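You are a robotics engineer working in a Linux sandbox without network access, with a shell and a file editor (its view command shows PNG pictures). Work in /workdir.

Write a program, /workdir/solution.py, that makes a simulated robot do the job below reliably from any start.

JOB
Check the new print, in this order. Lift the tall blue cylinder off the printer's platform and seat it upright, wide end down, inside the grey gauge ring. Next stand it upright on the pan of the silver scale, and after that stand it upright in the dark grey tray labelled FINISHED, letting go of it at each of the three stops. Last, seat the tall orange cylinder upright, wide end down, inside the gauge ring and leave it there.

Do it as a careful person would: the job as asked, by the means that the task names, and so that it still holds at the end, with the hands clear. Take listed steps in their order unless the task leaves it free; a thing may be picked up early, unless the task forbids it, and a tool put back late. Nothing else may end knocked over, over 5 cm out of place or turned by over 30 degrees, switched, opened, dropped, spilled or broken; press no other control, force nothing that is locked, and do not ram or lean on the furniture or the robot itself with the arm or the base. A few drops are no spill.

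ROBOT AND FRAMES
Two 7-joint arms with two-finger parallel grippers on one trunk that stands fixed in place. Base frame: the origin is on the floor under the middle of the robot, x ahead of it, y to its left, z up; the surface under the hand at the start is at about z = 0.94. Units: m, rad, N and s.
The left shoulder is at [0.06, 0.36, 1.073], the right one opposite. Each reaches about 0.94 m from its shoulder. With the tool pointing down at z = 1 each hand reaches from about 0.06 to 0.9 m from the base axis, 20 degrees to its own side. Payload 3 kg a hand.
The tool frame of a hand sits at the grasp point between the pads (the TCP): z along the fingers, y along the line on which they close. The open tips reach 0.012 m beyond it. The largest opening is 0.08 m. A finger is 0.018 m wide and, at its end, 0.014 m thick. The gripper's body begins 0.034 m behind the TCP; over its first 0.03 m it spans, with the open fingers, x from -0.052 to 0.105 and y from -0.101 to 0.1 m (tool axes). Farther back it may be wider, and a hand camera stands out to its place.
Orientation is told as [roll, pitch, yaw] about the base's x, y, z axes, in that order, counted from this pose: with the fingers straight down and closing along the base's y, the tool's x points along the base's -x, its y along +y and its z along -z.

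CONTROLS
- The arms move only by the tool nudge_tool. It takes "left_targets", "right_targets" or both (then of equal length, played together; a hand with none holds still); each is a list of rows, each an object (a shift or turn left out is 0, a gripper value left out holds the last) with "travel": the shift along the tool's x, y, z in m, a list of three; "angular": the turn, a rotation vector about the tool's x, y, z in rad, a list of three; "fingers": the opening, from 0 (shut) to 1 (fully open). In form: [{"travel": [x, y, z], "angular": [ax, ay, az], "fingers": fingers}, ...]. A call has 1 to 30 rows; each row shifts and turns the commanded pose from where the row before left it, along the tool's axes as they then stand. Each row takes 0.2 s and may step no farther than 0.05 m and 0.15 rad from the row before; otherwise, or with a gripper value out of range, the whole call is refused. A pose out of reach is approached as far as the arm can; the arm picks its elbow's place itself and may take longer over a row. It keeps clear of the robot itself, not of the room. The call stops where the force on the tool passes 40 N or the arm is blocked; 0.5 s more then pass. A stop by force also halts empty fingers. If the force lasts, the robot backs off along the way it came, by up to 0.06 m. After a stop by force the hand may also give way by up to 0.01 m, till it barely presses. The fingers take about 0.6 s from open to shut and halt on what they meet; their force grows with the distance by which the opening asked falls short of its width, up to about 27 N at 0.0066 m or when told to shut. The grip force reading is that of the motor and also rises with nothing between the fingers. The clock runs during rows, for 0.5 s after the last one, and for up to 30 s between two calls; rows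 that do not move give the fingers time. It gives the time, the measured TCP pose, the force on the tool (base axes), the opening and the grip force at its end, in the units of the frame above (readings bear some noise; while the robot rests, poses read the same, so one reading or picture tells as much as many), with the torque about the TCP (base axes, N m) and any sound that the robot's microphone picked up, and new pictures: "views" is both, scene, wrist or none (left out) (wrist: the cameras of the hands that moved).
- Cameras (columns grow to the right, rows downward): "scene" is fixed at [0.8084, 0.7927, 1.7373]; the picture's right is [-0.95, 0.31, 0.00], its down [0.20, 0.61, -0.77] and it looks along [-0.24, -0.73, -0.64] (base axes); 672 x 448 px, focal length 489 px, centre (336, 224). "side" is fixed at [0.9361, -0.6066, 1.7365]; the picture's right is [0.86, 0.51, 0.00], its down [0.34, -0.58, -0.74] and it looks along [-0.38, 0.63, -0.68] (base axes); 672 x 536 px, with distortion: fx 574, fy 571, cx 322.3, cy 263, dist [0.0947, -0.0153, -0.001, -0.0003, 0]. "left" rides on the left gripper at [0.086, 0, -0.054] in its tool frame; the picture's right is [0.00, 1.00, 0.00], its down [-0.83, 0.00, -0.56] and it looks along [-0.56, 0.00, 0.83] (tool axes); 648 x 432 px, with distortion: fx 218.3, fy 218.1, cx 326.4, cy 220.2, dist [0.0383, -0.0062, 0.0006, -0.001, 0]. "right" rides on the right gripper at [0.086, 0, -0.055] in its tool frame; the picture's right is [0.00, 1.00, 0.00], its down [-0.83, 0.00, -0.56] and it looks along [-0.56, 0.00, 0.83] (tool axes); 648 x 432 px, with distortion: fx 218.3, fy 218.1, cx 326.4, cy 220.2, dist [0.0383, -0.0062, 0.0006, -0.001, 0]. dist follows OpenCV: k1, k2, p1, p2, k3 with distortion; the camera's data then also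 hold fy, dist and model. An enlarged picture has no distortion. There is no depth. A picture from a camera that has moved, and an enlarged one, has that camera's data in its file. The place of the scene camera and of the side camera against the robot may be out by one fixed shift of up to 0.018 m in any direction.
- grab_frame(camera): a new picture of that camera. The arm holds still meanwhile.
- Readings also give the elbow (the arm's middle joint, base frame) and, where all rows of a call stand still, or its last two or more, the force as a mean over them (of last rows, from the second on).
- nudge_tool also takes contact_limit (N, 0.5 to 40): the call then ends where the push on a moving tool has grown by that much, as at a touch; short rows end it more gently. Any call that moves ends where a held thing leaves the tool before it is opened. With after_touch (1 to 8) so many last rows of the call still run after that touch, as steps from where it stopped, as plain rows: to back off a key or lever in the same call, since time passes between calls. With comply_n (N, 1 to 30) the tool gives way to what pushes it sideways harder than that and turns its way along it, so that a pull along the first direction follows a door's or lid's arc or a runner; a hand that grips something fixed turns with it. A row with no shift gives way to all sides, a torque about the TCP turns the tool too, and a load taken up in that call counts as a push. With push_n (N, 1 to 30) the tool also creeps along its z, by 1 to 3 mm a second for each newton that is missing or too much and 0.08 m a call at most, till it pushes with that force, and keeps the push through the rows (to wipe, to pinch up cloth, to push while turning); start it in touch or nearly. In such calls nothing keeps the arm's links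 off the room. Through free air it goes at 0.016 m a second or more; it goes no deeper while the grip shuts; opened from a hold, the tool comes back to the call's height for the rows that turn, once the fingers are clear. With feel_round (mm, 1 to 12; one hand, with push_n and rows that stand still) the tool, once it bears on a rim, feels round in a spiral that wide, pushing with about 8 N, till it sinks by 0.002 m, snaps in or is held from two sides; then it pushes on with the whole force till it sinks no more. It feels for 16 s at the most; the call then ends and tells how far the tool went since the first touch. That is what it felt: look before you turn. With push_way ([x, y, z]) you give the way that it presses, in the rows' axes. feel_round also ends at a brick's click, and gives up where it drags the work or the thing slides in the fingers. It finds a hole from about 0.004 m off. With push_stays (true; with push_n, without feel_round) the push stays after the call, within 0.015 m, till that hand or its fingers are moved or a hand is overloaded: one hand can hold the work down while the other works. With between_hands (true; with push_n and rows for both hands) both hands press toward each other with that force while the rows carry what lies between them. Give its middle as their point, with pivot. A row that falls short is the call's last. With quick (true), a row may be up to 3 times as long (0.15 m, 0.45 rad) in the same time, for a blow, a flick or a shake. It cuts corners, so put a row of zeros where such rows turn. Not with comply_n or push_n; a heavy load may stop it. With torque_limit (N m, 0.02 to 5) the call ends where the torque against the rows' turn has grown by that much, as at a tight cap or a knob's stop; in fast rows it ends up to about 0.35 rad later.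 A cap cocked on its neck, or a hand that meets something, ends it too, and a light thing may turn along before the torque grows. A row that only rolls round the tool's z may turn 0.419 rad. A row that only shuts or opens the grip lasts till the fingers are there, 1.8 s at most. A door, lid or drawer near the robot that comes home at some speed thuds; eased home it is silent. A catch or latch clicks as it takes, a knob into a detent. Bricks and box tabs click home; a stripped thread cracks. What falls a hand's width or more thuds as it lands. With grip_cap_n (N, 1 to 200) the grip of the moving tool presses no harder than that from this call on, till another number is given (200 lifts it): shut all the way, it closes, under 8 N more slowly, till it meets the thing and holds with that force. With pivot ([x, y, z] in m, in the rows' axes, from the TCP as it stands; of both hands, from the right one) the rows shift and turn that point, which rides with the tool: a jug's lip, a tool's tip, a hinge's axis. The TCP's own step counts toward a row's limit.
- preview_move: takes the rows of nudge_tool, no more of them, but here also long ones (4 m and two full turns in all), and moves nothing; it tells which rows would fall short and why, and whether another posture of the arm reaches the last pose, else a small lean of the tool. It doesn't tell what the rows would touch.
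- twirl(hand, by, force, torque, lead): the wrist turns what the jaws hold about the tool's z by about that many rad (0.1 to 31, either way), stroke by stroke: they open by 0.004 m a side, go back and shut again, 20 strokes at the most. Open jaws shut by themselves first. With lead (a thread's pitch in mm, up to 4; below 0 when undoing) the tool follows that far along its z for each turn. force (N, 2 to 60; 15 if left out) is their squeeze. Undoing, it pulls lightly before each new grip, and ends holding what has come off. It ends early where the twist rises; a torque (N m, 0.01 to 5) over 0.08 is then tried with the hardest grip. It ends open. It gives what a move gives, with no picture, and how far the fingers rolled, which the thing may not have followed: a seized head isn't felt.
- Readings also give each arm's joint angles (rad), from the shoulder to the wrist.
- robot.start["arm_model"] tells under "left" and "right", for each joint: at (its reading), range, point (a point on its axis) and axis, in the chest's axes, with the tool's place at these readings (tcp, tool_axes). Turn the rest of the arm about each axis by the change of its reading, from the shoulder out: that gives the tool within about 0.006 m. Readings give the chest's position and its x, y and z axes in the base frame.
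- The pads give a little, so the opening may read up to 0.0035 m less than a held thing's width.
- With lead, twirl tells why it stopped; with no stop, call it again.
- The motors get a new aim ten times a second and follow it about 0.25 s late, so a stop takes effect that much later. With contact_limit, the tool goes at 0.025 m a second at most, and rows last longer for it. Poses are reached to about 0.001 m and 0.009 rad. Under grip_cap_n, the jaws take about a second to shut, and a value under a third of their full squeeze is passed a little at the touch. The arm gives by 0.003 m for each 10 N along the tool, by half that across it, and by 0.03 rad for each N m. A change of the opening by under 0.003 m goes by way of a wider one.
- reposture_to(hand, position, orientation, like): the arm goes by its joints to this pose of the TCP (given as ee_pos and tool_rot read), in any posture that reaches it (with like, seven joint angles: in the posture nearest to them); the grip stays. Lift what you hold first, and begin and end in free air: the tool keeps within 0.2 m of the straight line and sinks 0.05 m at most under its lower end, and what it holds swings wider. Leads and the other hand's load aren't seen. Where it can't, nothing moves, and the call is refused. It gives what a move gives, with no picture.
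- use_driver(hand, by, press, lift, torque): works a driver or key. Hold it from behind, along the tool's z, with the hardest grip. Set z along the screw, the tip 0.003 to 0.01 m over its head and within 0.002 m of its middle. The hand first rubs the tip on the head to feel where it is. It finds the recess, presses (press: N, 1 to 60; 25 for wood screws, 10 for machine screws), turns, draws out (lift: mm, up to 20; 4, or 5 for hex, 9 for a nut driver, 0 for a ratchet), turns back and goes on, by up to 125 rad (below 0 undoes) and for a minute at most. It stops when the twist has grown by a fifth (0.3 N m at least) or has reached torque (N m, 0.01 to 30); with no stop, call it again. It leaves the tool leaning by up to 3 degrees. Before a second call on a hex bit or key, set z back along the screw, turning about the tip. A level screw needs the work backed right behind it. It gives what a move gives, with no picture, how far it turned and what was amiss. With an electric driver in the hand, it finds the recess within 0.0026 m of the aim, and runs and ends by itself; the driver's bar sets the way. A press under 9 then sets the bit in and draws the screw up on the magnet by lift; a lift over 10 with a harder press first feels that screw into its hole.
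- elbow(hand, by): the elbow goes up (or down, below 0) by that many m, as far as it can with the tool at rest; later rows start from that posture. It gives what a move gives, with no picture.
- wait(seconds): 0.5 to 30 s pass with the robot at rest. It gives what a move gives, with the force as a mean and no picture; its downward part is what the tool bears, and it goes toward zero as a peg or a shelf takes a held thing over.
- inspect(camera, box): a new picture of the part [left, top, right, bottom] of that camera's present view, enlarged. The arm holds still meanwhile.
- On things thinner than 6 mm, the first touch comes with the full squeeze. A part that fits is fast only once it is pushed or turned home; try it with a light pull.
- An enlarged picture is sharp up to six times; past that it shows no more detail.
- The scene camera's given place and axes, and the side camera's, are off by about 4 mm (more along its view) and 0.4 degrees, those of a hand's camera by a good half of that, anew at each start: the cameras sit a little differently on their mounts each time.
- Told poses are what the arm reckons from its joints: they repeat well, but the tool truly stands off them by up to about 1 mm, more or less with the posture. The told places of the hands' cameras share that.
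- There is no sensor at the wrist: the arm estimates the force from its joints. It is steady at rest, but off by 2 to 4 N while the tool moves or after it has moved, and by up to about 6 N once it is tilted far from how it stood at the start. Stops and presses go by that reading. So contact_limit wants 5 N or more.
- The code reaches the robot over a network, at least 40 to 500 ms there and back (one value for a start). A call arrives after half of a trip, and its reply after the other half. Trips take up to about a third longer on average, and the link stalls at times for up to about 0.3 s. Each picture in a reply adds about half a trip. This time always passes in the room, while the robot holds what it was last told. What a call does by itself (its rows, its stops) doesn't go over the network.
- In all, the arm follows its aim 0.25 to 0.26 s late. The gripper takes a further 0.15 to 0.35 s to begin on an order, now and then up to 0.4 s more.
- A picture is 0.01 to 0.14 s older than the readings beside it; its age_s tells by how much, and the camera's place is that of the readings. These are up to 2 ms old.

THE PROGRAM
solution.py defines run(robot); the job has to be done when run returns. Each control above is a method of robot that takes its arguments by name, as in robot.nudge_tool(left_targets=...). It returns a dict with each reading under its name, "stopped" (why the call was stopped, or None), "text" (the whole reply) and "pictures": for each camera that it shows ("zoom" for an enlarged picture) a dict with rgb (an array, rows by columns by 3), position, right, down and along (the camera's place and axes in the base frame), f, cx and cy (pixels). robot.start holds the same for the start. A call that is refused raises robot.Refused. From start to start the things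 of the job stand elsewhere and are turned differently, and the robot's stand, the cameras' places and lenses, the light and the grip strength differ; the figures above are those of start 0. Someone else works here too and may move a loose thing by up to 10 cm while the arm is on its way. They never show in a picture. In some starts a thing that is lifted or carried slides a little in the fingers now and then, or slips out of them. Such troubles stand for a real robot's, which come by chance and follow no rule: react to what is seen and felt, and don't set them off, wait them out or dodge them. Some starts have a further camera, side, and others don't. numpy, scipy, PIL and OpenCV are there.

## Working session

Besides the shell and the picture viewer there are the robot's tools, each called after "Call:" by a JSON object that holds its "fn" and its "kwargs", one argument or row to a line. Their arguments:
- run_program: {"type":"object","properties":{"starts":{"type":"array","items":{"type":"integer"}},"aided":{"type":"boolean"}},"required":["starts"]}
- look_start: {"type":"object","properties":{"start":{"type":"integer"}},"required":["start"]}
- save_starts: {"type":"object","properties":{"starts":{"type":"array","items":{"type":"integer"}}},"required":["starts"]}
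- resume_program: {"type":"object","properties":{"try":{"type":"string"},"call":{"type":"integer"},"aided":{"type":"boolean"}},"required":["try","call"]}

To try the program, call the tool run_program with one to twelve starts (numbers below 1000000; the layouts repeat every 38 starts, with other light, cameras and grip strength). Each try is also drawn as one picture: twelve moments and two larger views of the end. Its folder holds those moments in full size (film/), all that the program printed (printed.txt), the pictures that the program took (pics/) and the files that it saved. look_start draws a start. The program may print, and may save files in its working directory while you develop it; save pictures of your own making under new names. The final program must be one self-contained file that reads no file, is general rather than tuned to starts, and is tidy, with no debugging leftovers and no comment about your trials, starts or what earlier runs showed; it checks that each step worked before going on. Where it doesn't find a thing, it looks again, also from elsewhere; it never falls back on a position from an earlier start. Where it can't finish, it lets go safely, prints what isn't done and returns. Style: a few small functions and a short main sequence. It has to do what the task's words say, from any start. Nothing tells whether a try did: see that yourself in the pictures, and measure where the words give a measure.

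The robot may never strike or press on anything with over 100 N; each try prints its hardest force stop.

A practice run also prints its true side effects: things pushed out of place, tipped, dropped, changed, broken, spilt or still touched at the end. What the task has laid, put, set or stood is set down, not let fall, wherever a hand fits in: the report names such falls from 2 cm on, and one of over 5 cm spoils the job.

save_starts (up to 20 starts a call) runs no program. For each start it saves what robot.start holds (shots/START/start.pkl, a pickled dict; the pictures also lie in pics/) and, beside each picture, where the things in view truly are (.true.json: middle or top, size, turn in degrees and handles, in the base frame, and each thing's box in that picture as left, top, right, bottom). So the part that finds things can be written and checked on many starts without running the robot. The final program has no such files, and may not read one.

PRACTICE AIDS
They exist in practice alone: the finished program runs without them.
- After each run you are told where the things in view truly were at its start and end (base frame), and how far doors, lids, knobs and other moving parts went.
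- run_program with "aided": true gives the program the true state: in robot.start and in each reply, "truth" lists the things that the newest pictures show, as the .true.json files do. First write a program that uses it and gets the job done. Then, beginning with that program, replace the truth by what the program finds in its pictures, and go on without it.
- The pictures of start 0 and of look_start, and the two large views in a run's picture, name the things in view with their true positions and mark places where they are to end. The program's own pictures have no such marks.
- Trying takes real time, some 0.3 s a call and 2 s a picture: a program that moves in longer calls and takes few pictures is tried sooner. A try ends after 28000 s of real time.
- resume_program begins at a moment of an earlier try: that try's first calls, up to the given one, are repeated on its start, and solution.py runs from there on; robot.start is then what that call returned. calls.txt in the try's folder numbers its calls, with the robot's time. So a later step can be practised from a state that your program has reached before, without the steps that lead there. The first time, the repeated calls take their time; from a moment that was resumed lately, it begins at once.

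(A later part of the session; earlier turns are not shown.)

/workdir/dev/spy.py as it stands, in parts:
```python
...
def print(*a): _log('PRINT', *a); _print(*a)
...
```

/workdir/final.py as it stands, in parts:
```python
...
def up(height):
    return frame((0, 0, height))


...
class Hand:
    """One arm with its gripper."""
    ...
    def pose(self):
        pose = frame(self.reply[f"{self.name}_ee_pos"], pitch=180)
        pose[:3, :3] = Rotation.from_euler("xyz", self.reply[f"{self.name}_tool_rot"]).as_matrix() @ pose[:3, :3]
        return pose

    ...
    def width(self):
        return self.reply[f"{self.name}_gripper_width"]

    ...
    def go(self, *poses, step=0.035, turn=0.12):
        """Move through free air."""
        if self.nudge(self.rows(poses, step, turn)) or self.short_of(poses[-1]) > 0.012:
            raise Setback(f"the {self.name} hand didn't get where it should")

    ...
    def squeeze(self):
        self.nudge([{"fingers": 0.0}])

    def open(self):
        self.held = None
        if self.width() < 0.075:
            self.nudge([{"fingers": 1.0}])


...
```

View /tmp/m1.png

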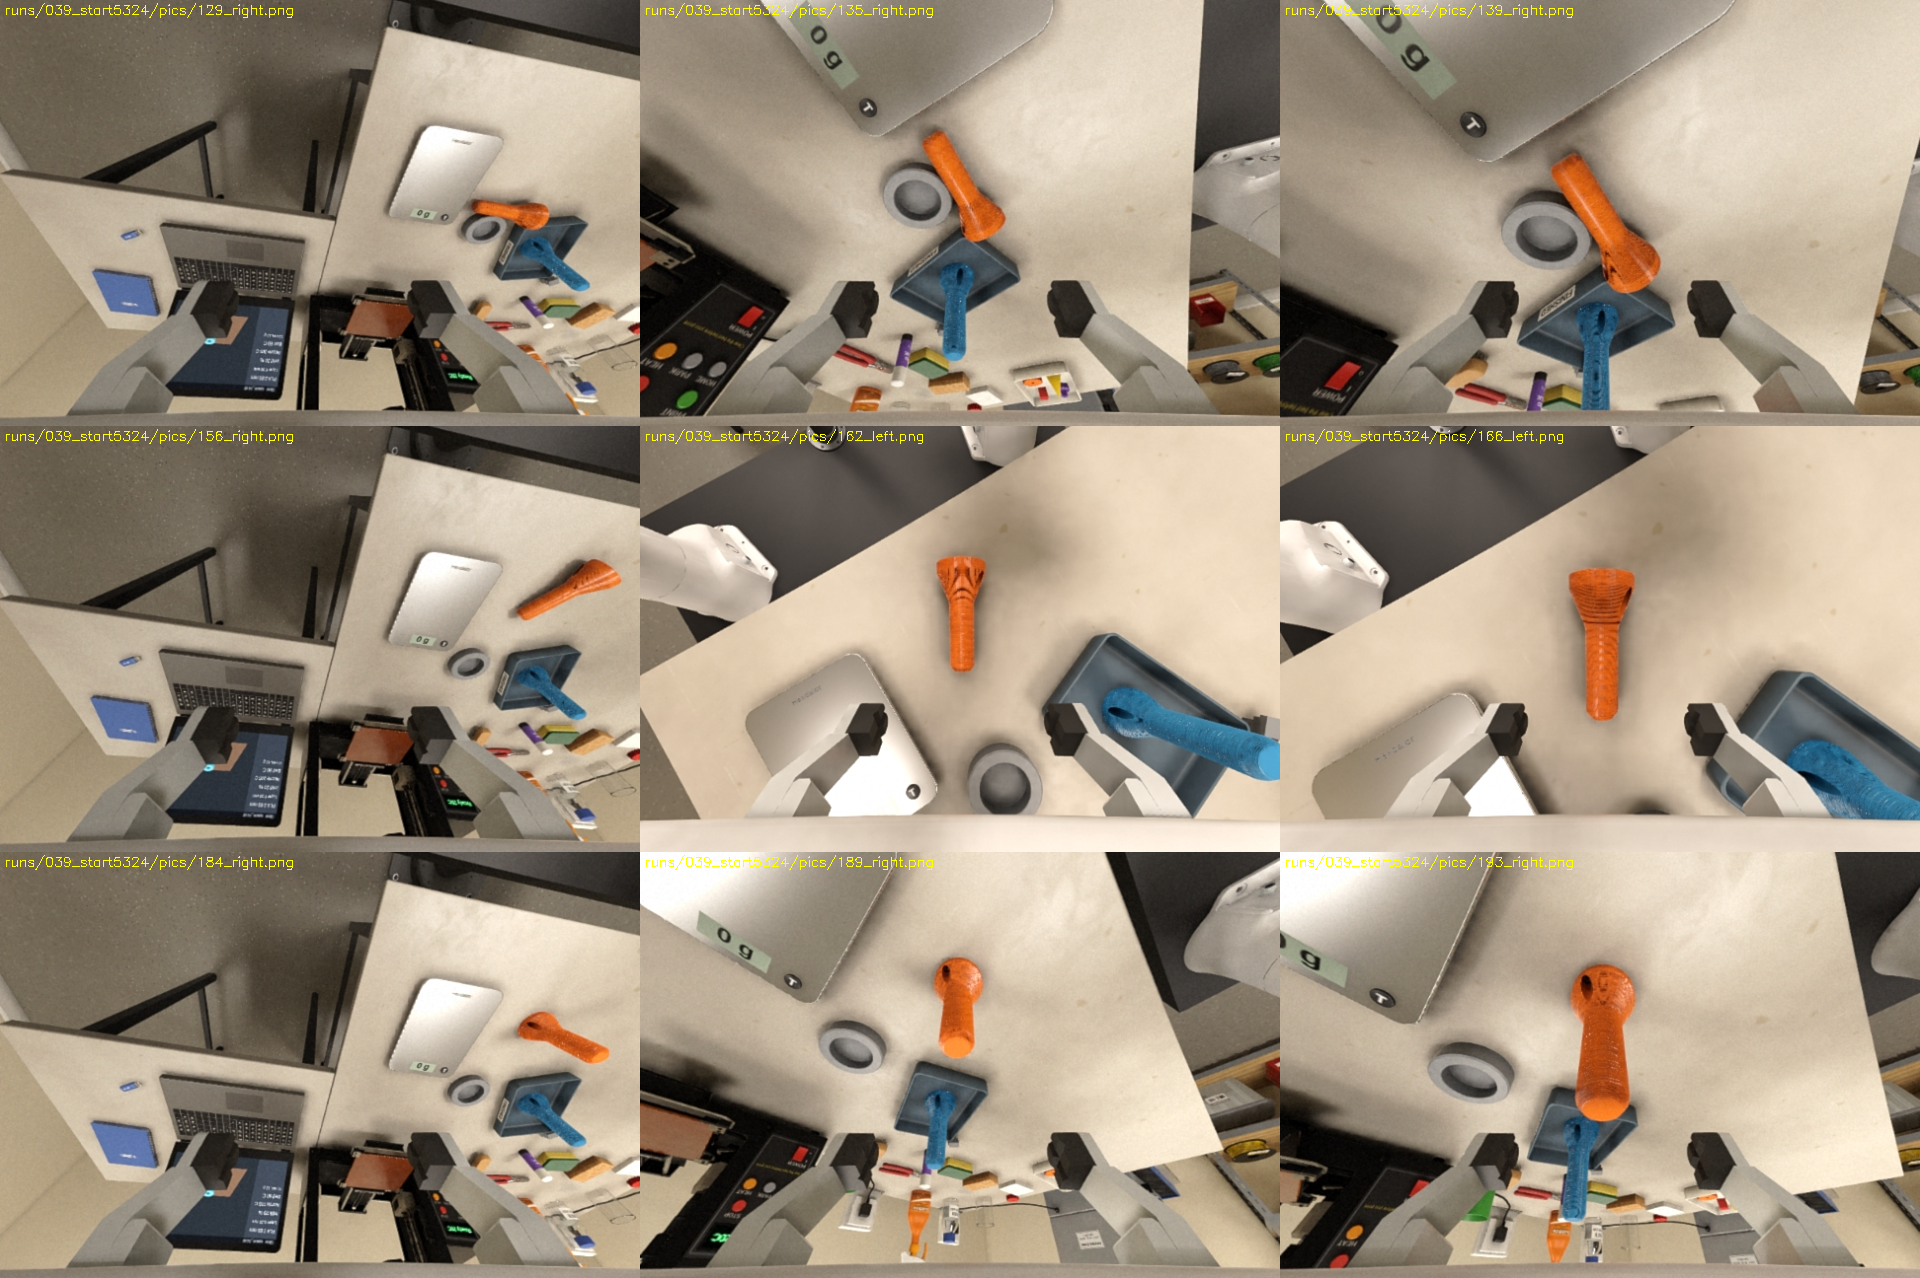

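```bash
cd /workdir && cat dev/spy.py; cat build.sh
```

```text
# ======== DEV ONLY ========
import time as _t, pickle as _pk, traceback as _tb
np.set_printoptions(precision=1, suppress=True, linewidth=200)
_FROM = 0
_L = []; _V = []; _S = dict(n=0, t=0., truth={}, pic=None)
def _log(*a): _L.append(f"[{_S['n']} {_S['t']:.0f}s] " + " ".join(str(x) for x in a))
def _f(v, k=1e3): return "(" + ",".join(f"{x*k:.1f}" for x in v) + ")"
def _note(r):
    if 'time_s' in r: _S['t'] = r['time_s']
    if r.get('pictures') and 'truth' in r:
        if 'zoom' not in r['pictures']: _S['truth'] = {}
        for t in r['truth']:
            if t['name'] == 'cylinder': _S['truth'].setdefault('cyl', []).append(t)
            elif 'top' in t: _S['truth'][{'gauge ring': 'ring', 'bench scale pan': 'scale', 'finished tray': 'tray'}.get(t['name'], t['name'])] = t
def _err(name, pose):
    T = _S['truth']
    if name in COLOURS:
        c = apply(pose, [0, 0, .069])
        if 'cyl' not in T: return ''
        t = min(T['cyl'], key=lambda t: np.linalg.norm(c - t['centre']))
        return f"err{_f(c - t['centre'])} " + (f"truetilt {t['tilt']}" if t['tilt'] else '')
    return f"err{_f(place_of(name, pose) - T[name]['top'])}" if name in T else ''
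class _Spy:
    def __init__(s, robot):
        s._r = robot; s.start = dict(robot.start); s.Refused = robot.Refused
        if 'scene' not in (s.start.get('pictures') or {}):
            _S['resumed'] = True
            s.start['pictures'] = {c: robot.grab_frame(camera=c)['pictures'][c] for c in ('left', 'right', 'scene')}
    def __getattr__(s, k):
        f = getattr(s._r, k)
        def g(**a):
            _S['n'] += 1
            r = f(**a); _note(r)
            if k in ('grab_frame', 'inspect'): _S['pic'] = next(iter(r['pictures'].values()))
            if k == 'preview_move' and 'every row is in reach' not in r['text']: _log('  preview', r['text'][:160].replace('\n', ' '))
            if k in ('nudge_tool', 'reposture_to'):
                h = a.get('hand') or ('left' if 'left_targets' in a else 'right')
                snd = {x: y for x, y in r.items() if 'sound' in x}
                if r['stopped'] or 'contact_limit' in a or snd or 'grip_cap_n' in a or abs(r[h + '_gripper_width'] - _S.get(h, .08)) > .002 and r[h + '_gripper_width'] < .075: _log('  move', h, _f(r[h + '_ee_pos']), 'F', _f(r[h + '_wrist_force'], 1), 'w', r[h + '_gripper_width'], (r['stopped'] or '').replace('stopped in row','STOP').replace('the force on the tool changed by as much as was asked','touch')[:90], snd or '')
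                _S[h] = r[h + '_gripper_width']
            return r
        return g
def _wrap(owner, name, after):
    f = getattr(owner, name) if owner else globals()[name]
    def g(*a, **k):
        t = _t.process_time(); r = f(*a, **k); after(r, _t.process_time() - t, *a); return r
    setattr(owner, name, g) if owner else globals().__setitem__(name, g)
def _keep(**k): _V.append(dict(k, truth=dict(_S['truth']), call=_S['n']))
def _a_look(r, dt, c, cam, *names):
    _log('look', cam, ' '.join(f"{n}:" + ('NONE' if n in r else _f(c.seen[n][:3, 3]) + (f' lean{lean(c.seen[n]):.0f} ' if n in COLOURS and lean(c.seen[n]) > 1 else ' ') + _err(n, c.seen[n])) for n in names), f'{dt:.1f}s')
_wrap(Cell, 'look', _a_look)
_wrap(Cell, 'measure_ring', lambda r, dt, c, h: _log('ring', None if r is None else _f(r[:3, 3]) + _err('ring', r)))
_wrap(Cell, 'measure_hold', lambda r, dt, c, h: _log('hold', 'tcp in cyl', _f(h.hold[:3, 3]), f'tilt {np.degrees(np.arctan2(h.hold[0, 2], -h.hold[2, 2])):.1f} lean {lean(h.load()):.1f}', _err(h.held, h.load())))
_wrap(None, 'plan', lambda r, dt, c, col, goal: _log('PLAN', col, goal, r[0].name, f'tilt {r[1][1]:.0f} yaw {r[1][0]:.0f} along {r[1][2]} {dt:.1f}s'))
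_wrap(None, 'ways_aside', lambda r, dt, c, h: _log('aside', _f(r[0][1][:3, 3]), f'T {180 - lean(h.hold):.0f} yaw {bearing(r[0][1][:3, 1]) - 90:.0f} {dt:.1f}s'))
_wrap(None, 'set_down', lambda r, dt, c, h, goal, *a: _log('set_down', 'foot', _f(h.load()[:3, 3]), f'yaw {bearing(h.load()[:, 0]):.0f} clear {c.clearance([h.pose()], [OTHER[h.held]], h.hold):.3f}'))
_wrap(None, 'refit_cylinder', lambda r, dt, pic, col, guess, *a: _keep(pic=pic, kind='cyl', colour=col, guess=guess, args=a, out=r))
_wrap(None, 'refit_ring', lambda r, dt, pic, guess: _keep(pic=pic, kind='ring', guess=guess, out=r))
_wrap(None, 'find_cylinders', lambda r, dt, pic, col, last=None: _keep(pic=pic, kind='find', colour=col, last=last, out=r))
_wrap(None, 'find_flat', lambda r, dt, pic, name, seen: _keep(pic=pic, kind='flat', name=name, last=seen.get(name), seen=dict(seen), out=r))
_INJECT = None
if _INJECT:
    _sight = sight
    def sight(cell, hand, goal, attempt):
        if 'rng' not in _S:
            _S['rng'] = rng = np.random.default_rng(int(abs(cell.robot.start['pictures']['scene']['rgb'].astype(int).sum())) + _INJECT)
            _S['when'] = [STEPS[i] for i in rng.choice(len(STEPS), min(2, len(STEPS)), replace=False)]
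        rng = _S['rng']
        if (hand.held, goal) in _S['when']:
            _S['when'].remove((hand.held, goal))
            a, b = hand.pose(), hand.pose(); b[:2, 3] = cell.seen[goal][:2, 3]; b[2, 3] = CARRY + GRIP_AT
            way = between([a, b], .02, .1); k = rng.integers(len(way)); m = way[k]
            if cell.clearance(way[:k + 1], [OTHER[hand.held]], hand.hold) > .02:
                hand.go(m); t = rng.uniform(0, 360); c = m @ inv(hand.hold)
                tip = frame(m[:3, 3], t, rng.uniform(12, 25)) @ frame(yaw=-t) @ frame(-m[:3, 3]) @ m
                hand.nudge(hand.rows([tip], .03, .12)); _log('INJECT drop', hand.held, goal, _f(m[:3, 3]), f'dir {t:.0f}')
                hand.held = None; hand.nudge([{'fingers': 1.0}] * 4); raise Setback('injected drop')
        return _sight(cell, hand, goal, attempt)
_MOVE = None
if _MOVE:
    def _shift(cell, kind, name):
        if 'mv' not in _S:
            _S['mv'] = np.random.default_rng(int(abs(cell.robot.start['pictures']['scene']['rgb'].astype(int).sum())) + _MOVE); _S['done'] = set()
        rng = _S['mv']
        if (kind, name) in _S['done']: return None
        _S['done'].add((kind, name))
        if rng.random() < .5: return None
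        d = apply(frame(yaw=rng.uniform(0, 360)), [rng.uniform(.04, .1), 0, 0])
        if name == 'blue' and on_platform(cell.seen[name]): d *= .6
        _log('INJECT move', kind, name, _f(d)); cell.seen[name] = frame(d) @ cell.seen[name]
        return frame(d)
    _pick, _sight2 = pick, sight
    def pick(cell, hand, colour, take):
        _shift(cell, 'pick%d' % (len(_S.get('done', ())) // 4), colour); return _pick(cell, hand, colour, take)
    def sight(cell, hand, goal, attempt):
        _shift(cell, 'early' + hand.held, goal); spot = _sight2(cell, hand, goal, attempt)
        d = _shift(cell, 'late' + hand.held, goal)
        return spot if d is None else d @ spot
_print = print
def print(*a): _log('PRINT', *a); _print(*a)
_run = run
def run(robot):
    try:
        if 'scene' not in (robot.start.get('pictures') or {}): STEPS[:] = STEPS[_FROM:]
        _run(_Spy(robot))
    except Exception: _log(_tb.format_exc()); _print(_tb.format_exc()[-600:])
    finally:
        _log('END'); open('log.txt', 'w').write('\n'.join(_L) + '\n'); _pk.dump(_V, open('fits.pkl', 'wb'))
#!/bin/bash
cd /workdir
cat dev/p_head.py dev/p_vision.py dev/p_motion.py dev/p_task.py > final.py
if [ "$1" = final ]; then cp final.py solution.py; else cat final.py dev/spy.py > solution.py; fi
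python3 -c "import solution" && wc -l solution.py
```

```bash
cd /workdir && cat final.py > solution.py && cat >> solution.py <<'EOF'

def run(robot):
    def show(tag):
        out = []
        for cam in ("right", "side"):
            r = robot.grab_frame(camera=cam)
            for t in r.get("truth", []):
                if t["name"] in ("gauge ring", "finished tray") and "top" in t: out.append(f"{t['name'][:5]}{np.round(t['top'][:2],3)}")
                if t["name"] == "cylinder" and t["centre"][2] < 1.0 or t["name"] == "cylinder" and t["tilt"]: out.append(f"cyl{np.round(t['centre'],3)} tilt {t['tilt']}")
        print(tag, *dict.fromkeys(out), hand.width(), np.round(hand.pose()[:3, 3], 3))
    hand = Hand.__new__(Hand); hand.robot, hand.name, hand.reply, hand.held = robot, "right", robot.start, None
    show("before")
    hand.squeeze(); show("squeezed")
    for dz in (0.016, 0.024, 0.04, 0.07):
        hand.go(up(dz) @ hand.pose(), step=0.008); show("lifted")
EOF
```

```text
(no output)
```

Call:
{"fn": "resume_program", "kwargs": {
  "try": "039_start5324",
  "call": 118,
  "aided": true
}}

```text
start 5324: the program ran to its end; ended at 179 s after 17 calls; force stops 0; side effects: cylinder orange tipped; cylinder orange is still touched; picture: runs/040_start5324/film.png
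truly, at the start (base frame, m): cylinder middle [0.91, -0.217, 1.113], turned 90.0 degrees; gauge ring top [0.58, -0.03, 0.946], turned 90.0 degrees; bench scale pan top [0.462, -0.2, 0.958], turned 90.0 degrees; finished tray top [0.627, 0.142, 0.944], turned -163.0 degrees; cylinder middle [0.277, 0.117, 1.009], turned -105.0 degrees; bench scale middle [0.48, -0.2, 0.949], turned 90.0 degrees; bench scale tare button middle [0.566, -0.145, 0.959], slid to -0.0 (shut 0.0, open 0.002); finished tray middle [0.627, 0.142, 0.957], turned -163.0 degrees
truly, at the end (base frame, m): cylinder middle [0.634, 0.148, 1.013], turned 144.0 degrees; gauge ring top [0.614, -0.038, 0.946], turned 100.0 degrees; bench scale pan top [0.462, -0.2, 0.958], turned 90.0 degrees; finished tray top [0.647, 0.149, 0.944], turned -155.0 degrees; cylinder middle [0.541, -0.026, 1.11], turned 156.0 degrees; bench scale tare button middle [0.566, -0.145, 0.959], slid to -0.0 (shut 0.0, open 0.002); gauge ring middle [0.614, -0.038, 0.952], turned 100.0 degrees; bench scale middle [0.48, -0.2, 0.949], turned 90.0 degrees; finished tray middle [0.647, 0.149, 0.957], turned -155.0 degrees; printer stop key middle [0.931, -0.038, 1.112], slid to -0.0 (shut 0.0, open 0.003); printer heat key middle [0.931, -0.043, 1.078], slid to -0.0 (shut 0.0, open 0.003); printer park key middle [0.931, -0.012, 1.078], slid to -0.0 (shut 0.0, open 0.003); printer print key middle [0.931, 0.014, 1.112], slid to -0.0 (shut 0.0, open 0.003); printer home key middle [0.931, 0.019, 1.078], slid to -0.0 (shut 0.0, open 0.003); print platform middle [0.91, -0.217, 1.036], slid to 0.0 (shut 0.0, open 0.16); printer power switch middle [0.929, 0.005, 1.009], turned to 12.0 degrees (shut -12.0, open 12.0)
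truly, parts that move: bench scale tare button slides from 0 (shut) to 2 (open) mm: -0 at the start, -0 to -0 on the way, -0 at the end; print head slides from -5 (shut) to 125 (open) mm: -0 at the start, -0 to -0 on the way, -0 at the end; filament feed lever turns from 0 (shut) to 60 (open) degrees: -0 at the start, -0 to -0 on the way, -0 at the end; upright cable chain slides from -2 (shut) to 168 (open) mm: 0 at the start, 0 to 0 on the way, 0 at the end; print platform slides from 0 (shut) to 160 (open) mm: 0 at the start, 0 to 0 on the way, 0 at the end; printer gantry slides from 0 (shut) to 168 (open) mm: 0 at the start, 0 to 0.1 on the way, 0.1 at the end; printer stop key slides from 0 (shut) to 3 (open) mm: -0 at the start, -0 to -0 on the way, -0 at the end; printer heat key slides from 0 (shut) to 3 (open) mm: -0 at the start, -0 to -0 on the way, -0 at the end
before gauge[ 0.585 -0.027] finis[0.627 0.143] cyl[ 0.522 -0.021  0.964] tilt 97 0.0799 [ 0.523 -0.063  0.959]
squeezed gauge[ 0.614 -0.038] finis[0.647 0.149] cyl[ 0.54  -0.026  0.964] tilt 97 0.0329 [ 0.523 -0.063  0.959]
lifted gauge[ 0.614 -0.038] finis[0.647 0.149] cyl[ 0.541 -0.027  0.976] tilt 92 cyl[ 0.542 -0.027  0.977] tilt 92 0.0324 [ 0.523 -0.063  0.974]
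lifted gauge[ 0.614 -0.038] finis[0.647 0.149] cyl[ 0.542 -0.027  1.   ] tilt 92 0.0324 [ 0.524 -0.062  0.999]
lifted gauge[ 0.614 -0.038] finis[0.647 0.149] cyl[ 0.541 -0.026  1.04 ] tilt 92 0.0324 [ 0.523 -0.062  1.039]
lifted gauge[ 0.614 -0.038] finis[0.647 0.149] cyl[ 0.542 -0.026  1.111] tilt 92 cyl[ 0.542 -0.026  1.11 ] tilt 91 0.0324 [ 0.524 -0.062  1.109]
```

```bash
cd /workdir && ./build.sh final && cmp solution.py runs/039_start5324/solution.py && echo same
```

```text
951 solution.py
same
```

Call:
{"fn": "run_program", "kwargs": {
  "starts": [28,29,30,31,32],
  "aided": false
}}

```text
start 28: the program ran to its end; ended at 212 s after 137 calls; force stops 0; side effects: none; picture: runs/041_start28/film.png
truly, at the start (base frame, m): cylinder middle [0.86, -0.267, 1.113], turned 90.0 degrees; gauge ring top [0.53, -0.08, 0.946], turned 90.0 degrees; bench scale pan top [0.412, -0.25, 0.958], turned 90.0 degrees; finished tray top [0.513, 0.199, 0.944], turned -20.0 degrees; cylinder middle [0.256, 0.016, 1.009], turned 11.0 degrees; finished tray middle [0.513, 0.199, 0.957], turned -20.0 degrees; bench scale tare button middle [0.516, -0.195, 0.959], slid to -0.0 (shut 0.0, open 0.002); bench scale middle [0.43, -0.25, 0.949], turned 90.0 degrees; cube with shifted layers middle [0.681, 0.227, 0.952], turned 136.0 degrees; gauge ring middle [0.53, -0.08, 0.952], turned 90.0 degrees; filament feed lever middle [0.935, -0.246, 1.361], turned to -0.0 degrees (shut 0.0, open 60.0); print platform middle [0.86, -0.268, 1.036], slid to 0.0 (shut 0.0, open 0.16); glue stick cap middle [0.79, 0.235, 1.022], turned -100.0 degrees; print head middle [0.954, -0.223, 1.289], slid to -0.0 (shut -0.005, open 0.125); printer stop key middle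 [0.881, -0.088, 1.112], slid to -0.0 (shut 0.0, open 0.003); upright cable chain middle [0.929, -0.144, 1.155], slid to 0.0 (shut -0.002, open 0.168)
truly, at the end (base frame, m): cylinder middle [0.507, 0.194, 1.013], turned 132.0 degrees; gauge ring top [0.54, -0.075, 0.946], turned 90.0 degrees; bench scale pan top [0.412, -0.25, 0.958], turned 90.0 degrees; finished tray top [0.513, 0.199, 0.944], turned -20.0 degrees; cylinder middle [0.54, -0.075, 1.015], turned -20.0 degrees; cone middle [0.533, 0.585, 0.971], turned 136.0 degrees
truly, parts that move: bench scale tare button slides from 0 (shut) to 2 (open) mm: -0 at the start, -0 to -0 on the way, -0 at the end; filament feed lever turns from 0 (shut) to 60 (open) degrees: -0 at the start, -0 to -0 on the way, -0 at the end; print platform slides from 0 (shut) to 160 (open) mm: 0 at the start, 0 to 0 on the way, 0 at the end; print head slides from -5 (shut) to 125 (open) mm: -0 at the start, -0 to -0 on the way, -0 at the end; printer stop key slides from 0 (shut) to 3 (open) mm: -0 at the start, -0 to -0 on the way, -0 at the end; upright cable chain slides from -2 (shut) to 168 (open) mm: 0 at the start, 0 to 0 on the way, 0 at the end; printer gantry slides from 0 (shut) to 168 (open) mm: 0 at the start, 0 to 0.1 on the way, 0.1 at the end; printer heat key slides from 0 (shut) to 3 (open) mm: -0 at the start, -0 to -0 on the way, -0 at the end
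Setback: the blue cylinder slipped out of the fingers.

start 29: the program ran to its end; ended at 168 s after 119 calls; force stops 0; side effects: none; picture: runs/041_start29/film.png
truly, at the start (base frame, m): cylinder middle [0.91, -0.217, 1.113], turned 90.0 degrees; gauge ring top [0.58, -0.03, 0.946], turned 90.0 degrees; bench scale pan top [0.462, -0.2, 0.958], turned 90.0 degrees; finished tray top [0.514, 0.293, 0.944], turned 24.0 degrees; cylinder middle [0.319, 0.0, 1.009], turned -64.0 degrees; bench scale middle [0.48, -0.2, 0.949], turned 90.0 degrees; bench scale tare button middle [0.566, -0.145, 0.959], slid to -0.0 (shut 0.0, open 0.002); finished tray middle [0.514, 0.293, 0.957], turned 24.0 degrees; gauge ring middle [0.58, -0.03, 0.952], turned 90.0 degrees; cube with shifted layers middle [0.731, 0.277, 0.952], turned 136.0 degrees; glue stick cap middle [0.84, 0.285, 1.022], turned -100.0 degrees
truly, at the end (base frame, m): cylinder middle [0.512, 0.295, 1.013], turned 148.0 degrees; gauge ring top [0.59, -0.025, 0.946], turned 90.0 degrees; bench scale pan top [0.462, -0.2, 0.958], turned 90.0 degrees; finished tray top [0.514, 0.293, 0.944], turned 24.0 degrees; cylinder middle [0.59, -0.025, 1.015], turned -87.0 degrees
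truly, parts that move: bench scale tare button slides from 0 (shut) to 2 (open) mm: -0 at the start, -0 to -0 on the way, -0 at the end; print head slides from -5 (shut) to 125 (open) mm: -0 at the start, -0 to -0 on the way, -0 at the end; filament feed lever turns from 0 (shut) to 60 (open) degrees: -0 at the start, -0 to -0 on the way, -0 at the end; print platform slides from 0 (shut) to 160 (open) mm: 0 at the start, 0 to 0 on the way, -0 at the end; upright cable chain slides from -2 (shut) to 168 (open) mm: 0 at the start, 0 to 0 on the way, 0 at the end; printer gantry slides from 0 (shut) to 168 (open) mm: 0 at the start, 0 to 0.1 on the way, 0.1 at the end; printer stop key slides from 0 (shut) to 3 (open) mm: -0 at the start, -0 to -0 on the way, -0 at the end; printer heat key slides from 0 (shut) to 3 (open) mm: -0 at the start, -0 to -0 on the way, -0 at the end

start 30: the program ran to its end; ended at 201 s after 139 calls; force stops 0; side effects: none; picture: runs/041_start30/film.png
truly, at the start (base frame, m): cylinder middle [0.91, -0.217, 1.113], turned 90.0 degrees; gauge ring top [0.58, -0.03, 0.946], turned 90.0 degrees; bench scale pan top [0.462, -0.2, 0.958], turned 90.0 degrees; finished tray top [0.503, 0.18, 0.944], turned 96.0 degrees; cylinder middle [0.286, 0.0, 1.009], turned 172.0 degrees; finished tray middle [0.503, 0.18, 0.957], turned 96.0 degrees; gauge ring middle [0.58, -0.03, 0.952], turned 90.0 degrees; bench scale tare button middle [0.566, -0.145, 0.959], slid to -0.0 (shut 0.0, open 0.002); cube with shifted layers middle [0.731, 0.277, 0.952], turned 136.0 degrees
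truly, at the end (base frame, m): cylinder middle [0.502, 0.178, 1.013], turned 142.0 degrees; gauge ring top [0.595, -0.02, 0.946], turned 90.0 degrees; bench scale pan top [0.462, -0.2, 0.958], turned 90.0 degrees; finished tray top [0.503, 0.18, 0.944], turned 96.0 degrees; cylinder middle [0.595, -0.02, 1.015], turned 147.0 degrees
truly, parts that move: bench scale tare button slides from 0 (shut) to 2 (open) mm: -0 at the start, -0 to -0 on the way, -0 at the end; print head slides from -5 (shut) to 125 (open) mm: -0 at the start, -0 to -0 on the way, -0 at the end; filament feed lever turns from 0 (shut) to 60 (open) degrees: -0 at the start, -0 to -0 on the way, -0 at the end; upright cable chain slides from -2 (shut) to 168 (open) mm: 0 at the start, 0 to 0.1 on the way, 0.1 at the end; print platform slides from 0 (shut) to 160 (open) mm: 0 at the start, 0 to 0 on the way, 0 at the end; printer gantry slides from 0 (shut) to 168 (open) mm: 0 at the start, 0 to 0.1 on the way, 0.1 at the end; printer stop key slides from 0 (shut) to 3 (open) mm: -0 at the start, -0 to -0 on the way, -0 at the end; printer heat key slides from 0 (shut) to 3 (open) mm: -0 at the start, -0 to -0 on the way, -0 at the end
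Setback: the blue cylinder didn't come to rest on the ring.
Setback: the orange cylinder didn't come to rest on the ring.

start 31: the program ran to its end; ended at 211 s after 132 calls; force stops 0; side effects: none; picture: runs/041_start31/film.png
truly, at the start (base frame, m): cylinder middle [0.91, -0.267, 1.113], turned 90.0 degrees; gauge ring top [0.58, -0.08, 0.946], turned 90.0 degrees; bench scale pan top [0.462, -0.25, 0.958], turned 90.0 degrees; finished tray top [0.496, 0.264, 0.944], turned -37.0 degrees; cylinder middle [0.474, -0.1, 1.009], turned -31.0 degrees; bench scale tare button middle [0.566, -0.195, 0.959], slid to -0.0 (shut 0.0, open 0.002); finished tray middle [0.496, 0.264, 0.957], turned -37.0 degrees; bench scale middle [0.48, -0.25, 0.949], turned 90.0 degrees; cube with shifted layers middle [0.731, 0.227, 0.952], turned 136.0 degrees; glue stick cap middle [0.84, 0.235, 1.022], turned -100.0 degrees; gauge ring middle [0.58, -0.08, 0.952], turned 90.0 degrees; print platform middle [0.91, -0.268, 1.036], slid to 0.0 (shut 0.0, open 0.16); end of the filament strand middle [0.985, -0.213, 1.38], turned 90.0 degrees; glue stick middle [0.84, 0.235, 0.982], turned -100.0 degrees
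truly, at the end (base frame, m): cylinder middle [0.491, 0.26, 1.013], turned -102.0 degrees; gauge ring top [0.585, -0.068, 0.946], turned 89.0 degrees; bench scale pan top [0.462, -0.25, 0.958], turned 90.0 degrees; finished tray top [0.496, 0.264, 0.944], turned -37.0 degrees; cylinder middle [0.585, -0.068, 1.015], turned -34.0 degrees; cone middle [0.583, 0.585, 0.971], turned 136.0 degrees
truly, parts that move: bench scale tare button slides from 0 (shut) to 2 (open) mm: -0 at the start, -0 to -0 on the way, -0 at the end; print platform slides from 0 (shut) to 160 (open) mm: 0 at the start, 0 to 0 on the way, 0 at the end; print head slides from -5 (shut) to 125 (open) mm: -0 at the start, -0 to -0 on the way, -0 at the end; upright cable chain slides from -2 (shut) to 168 (open) mm: 0 at the start, 0 to 0 on the way, 0 at the end; printer gantry slides from 0 (shut) to 168 (open) mm: 0 at the start, 0 to 0.1 on the way, 0.1 at the end; printer stop key slides from 0 (shut) to 3 (open) mm: -0 at the start, -0 to -0 on the way, -0 at the end; printer heat key slides from 0 (shut) to 3 (open) mm: -0 at the start, -0 to -0 on the way, -0 at the end; printer park key slides from 0 (shut) to 3 (open) mm: -0 at the start, -0 to -0 on the way, -0 at the end
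Setback: the orange cylinder didn't come to rest on the ring.

start 32: the program ran to its end; ended at 221 s after 123 calls; force stops 0; side effects: none; picture: runs/041_start32/film.png
truly, at the start (base frame, m): cylinder middle [0.86, -0.167, 1.113], turned 90.0 degrees; gauge ring top [0.53, 0.02, 0.946], turned 90.0 degrees; bench scale pan top [0.412, -0.15, 0.958], turned 90.0 degrees; finished tray top [0.459, 0.24, 0.944], turned 10.0 degrees; cylinder middle [0.413, 0.061, 1.009], turned 111.0 degrees; finished tray middle [0.459, 0.24, 0.957], turned 10.0 degrees; end of the filament strand middle [0.935, -0.113, 1.38], turned 90.0 degrees; glue stick cap middle [0.79, 0.335, 1.022], turned -100.0 degrees; bench scale tare button middle [0.516, -0.095, 0.959], slid to -0.0 (shut 0.0, open 0.002); print head middle [0.954, -0.123, 1.289], slid to -0.0 (shut -0.005, open 0.125); cube with shifted layers middle [0.681, 0.327, 0.952], turned 136.0 degrees; gauge ring middle [0.53, 0.02, 0.952], turned 90.0 degrees; bench scale middle [0.43, -0.15, 0.949], turned 90.0 degrees; printer print key middle [0.881, 0.064, 1.112], slid to -0.0 (shut 0.0, open 0.003); print platform middle [0.86, -0.167, 1.036], slid to 0.0 (shut 0.0, open 0.16); printer home key middle [0.881, 0.069, 1.078], slid to -0.0 (shut 0.0, open 0.003)
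truly, at the end (base frame, m): cylinder middle [0.457, 0.24, 1.013], turned 114.0 degrees; gauge ring top [0.534, 0.029, 0.946], turned 91.0 degrees; bench scale pan top [0.412, -0.15, 0.958], turned 90.0 degrees; finished tray top [0.459, 0.24, 0.944], turned 10.0 degrees; cylinder middle [0.534, 0.029, 1.015], turned 100.0 degrees
truly, parts that move: bench scale tare button slides from 0 (shut) to 2 (open) mm: -0 at the start, -0 to -0 on the way, -0 at the end; print head slides from -5 (shut) to 125 (open) mm: -0 at the start, -0 to -0 on the way, -0 at the end; printer print key slides from 0 (shut) to 3 (open) mm: -0 at the start, -0 to -0 on the way, -0 at the end; print platform slides from 0 (shut) to 160 (open) mm: 0 at the start, 0 to 0 on the way, 0 at the end; printer home key slides from 0 (shut) to 3 (open) mm: -0 at the start, -0 to -0 on the way, -0 at the end; printer stop key slides from 0 (shut) to 3 (open) mm: -0 at the start, -0 to -0 on the way, -0 at the end; printer park key slides from 0 (shut) to 3 (open) mm: -0 at the start, -0 to -0 on the way, -0 at the end; printer heat key slides from 0 (shut) to 3 (open) mm: -0 at the start, -0 to -0 on the way, -0 at the end
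```

```bash
cd /workdir && for s in 28 30 31; do echo == $s; ls runs/041_start$s/pics/*.png | xargs -n1 basename | tr '\n' ' '; echo; done; cat > stops.py <<'EOF'
"""Montage of the hand-camera pictures in which the program found a free-standing cylinder, with its place."""
import sys, json, glob, numpy as np, importlib.util, cv2
from PIL import Image
spec = importlib.util.spec_from_file_location("s", "final.py"); s = importlib.util.module_from_spec(spec); spec.loader.exec_module(s)
def load(p):
    d = json.load(open(p[:-4] + ".json"))
    pic = {k: (np.array(v) if isinstance(v, list) else v) for k, v in d.items()}
    pic["rgb"] = np.array(Image.open(p).convert("RGB"))
    return pic
run, out = sys.argv[1:3]
tiles = []
for p in sorted(glob.glob(f"{run}/pics/*_zoom.png")):
    im = cv2.imread(p); k = 150 / max(im.shape[:2])
    im = cv2.resize(im, None, fx=k, fy=k, interpolation=cv2.INTER_AREA)
    t = np.zeros((152, 152, 3), np.uint8); t[:im.shape[0], :im.shape[1]] = im
    cv2.putText(t, p.split("/")[-1][:3], (2, 12), 0, 0.45, (0, 255, 255), 1); tiles.append(t)
while len(tiles) % 12: tiles.append(np.zeros_like(tiles[0]))
cv2.imwrite(out, np.vstack([np.hstack(tiles[i:i + 12]) for i in range(0, len(tiles), 12)]))
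EOF
for s in 28 29 30 31 32; do python stops.py runs/041_start$s /tmp/z$s.png; done; python - <<'EOF'
import cv2, numpy as np
ims=[]
for s in (28,29,30,31,32):
    im=cv2.imread(f"/tmp/z{s}.png"); bar=np.full((16,im.shape[1],3),255,np.uint8); cv2.putText(bar,f"start {s}",(2,13),0,.5,(0,0,0),1); ims+= [bar,im]
cv2.imwrite("/tmp/zall.png",np.vstack(ims)); print(np.vstack(ims).shape)
EOF
```

```text
== 28
000_left.png 000_right.png 000_scene.png 000_side.png 006_right.png 007_zoom.png 008_left.png 010_zoom.png 014_right.png 015_zoom.png 017_right.png 018_zoom.png 026_right.png 027_right.png 028_zoom.png 030_right.png 031_zoom.png 038_right.png 039_zoom.png 043_right.png 044_zoom.png 048_right.png 049_zoom.png 052_right.png 053_zoom.png 059_right.png 060_zoom.png 063_right.png 064_zoom.png 071_right.png 072_zoom.png 075_right.png 077_zoom.png 081_right.png 082_zoom.png 084_right.png 085_zoom.png 097_right.png 098_zoom.png 101_right.png 102_zoom.png 103_zoom.png 106_right.png 107_zoom.png 113_right.png 116_right.png 117_zoom.png 123_right.png 124_zoom.png 128_right.png 129_zoom.png 130_left.png 131_zoom.png 132_zoom.png 136_right.png 137_zoom.png 138_zoom.png 140_right.png 141_zoom.png 147_right.png 148_zoom.png 149_right.png 150_zoom.png 152_right.png 153_zoom.png 159_right.png 161_zoom.png 162_right.png 163_zoom.png 
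== 30
000_left.png 000_right.png 000_scene.png 000_side.png 006_right.png 007_zoom.png 008_zoom.png 012_right.png 013_zoom.png 015_right.png 016_zoom.png 024_right.png 025_right.png 026_zoom.png 028_right.png 029_zoom.png 036_right.png 037_right.png 038_zoom.png 040_right.png 041_zoom.png 048_right.png 049_zoom.png 053_right.png 054_zoom.png 055_zoom.png 059_right.png 060_zoom.png 062_right.png 063_zoom.png 070_right.png 071_zoom.png 073_right.png 074_zoom.png 081_right.png 082_zoom.png 085_right.png 086_zoom.png 087_zoom.png 091_right.png 092_zoom.png 093_zoom.png 096_right.png 097_zoom.png 103_right.png 106_right.png 107_zoom.png 113_right.png 114_zoom.png 118_right.png 119_zoom.png 120_zoom.png 123_right.png 124_zoom.png 125_zoom.png 128_right.png 129_zoom.png 135_right.png 136_zoom.png 137_right.png 138_zoom.png 140_right.png 141_zoom.png 147_right.png 148_right.png 149_zoom.png 152_right.png 153_zoom.png 159_right.png 160_zoom.png 161_right.png 162_zoom.png 
== 31
000_left.png 000_right.png 000_scene.png 000_side.png 006_right.png 007_zoom.png 008_zoom.png 010_left.png 011_zoom.png 015_right.png 016_zoom.png 018_right.png 019_zoom.png 027_right.png 028_right.png 029_zoom.png 032_right.png 033_zoom.png 040_right.png 041_zoom.png 045_right.png 046_zoom.png 048_zoom.png 052_right.png 053_zoom.png 054_zoom.png 056_right.png 057_zoom.png 065_right.png 068_right.png 069_zoom.png 075_right.png 076_zoom.png 080_right.png 081_zoom.png 082_zoom.png 086_right.png 087_zoom.png 088_zoom.png 091_right.png 092_zoom.png 100_right.png 102_right.png 103_zoom.png 109_right.png 110_zoom.png 114_right.png 115_zoom.png 119_right.png 120_zoom.png 121_zoom.png 123_right.png 124_zoom.png 131_right.png 132_zoom.png 133_right.png 134_zoom.png 136_right.png 137_zoom.png 143_right.png 144_right.png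 146_zoom.png 148_right.png 149_zoom.png 155_right.png 156_zoom.png 157_right.png 158_zoom.png 
(2360, 1824, 3)
```

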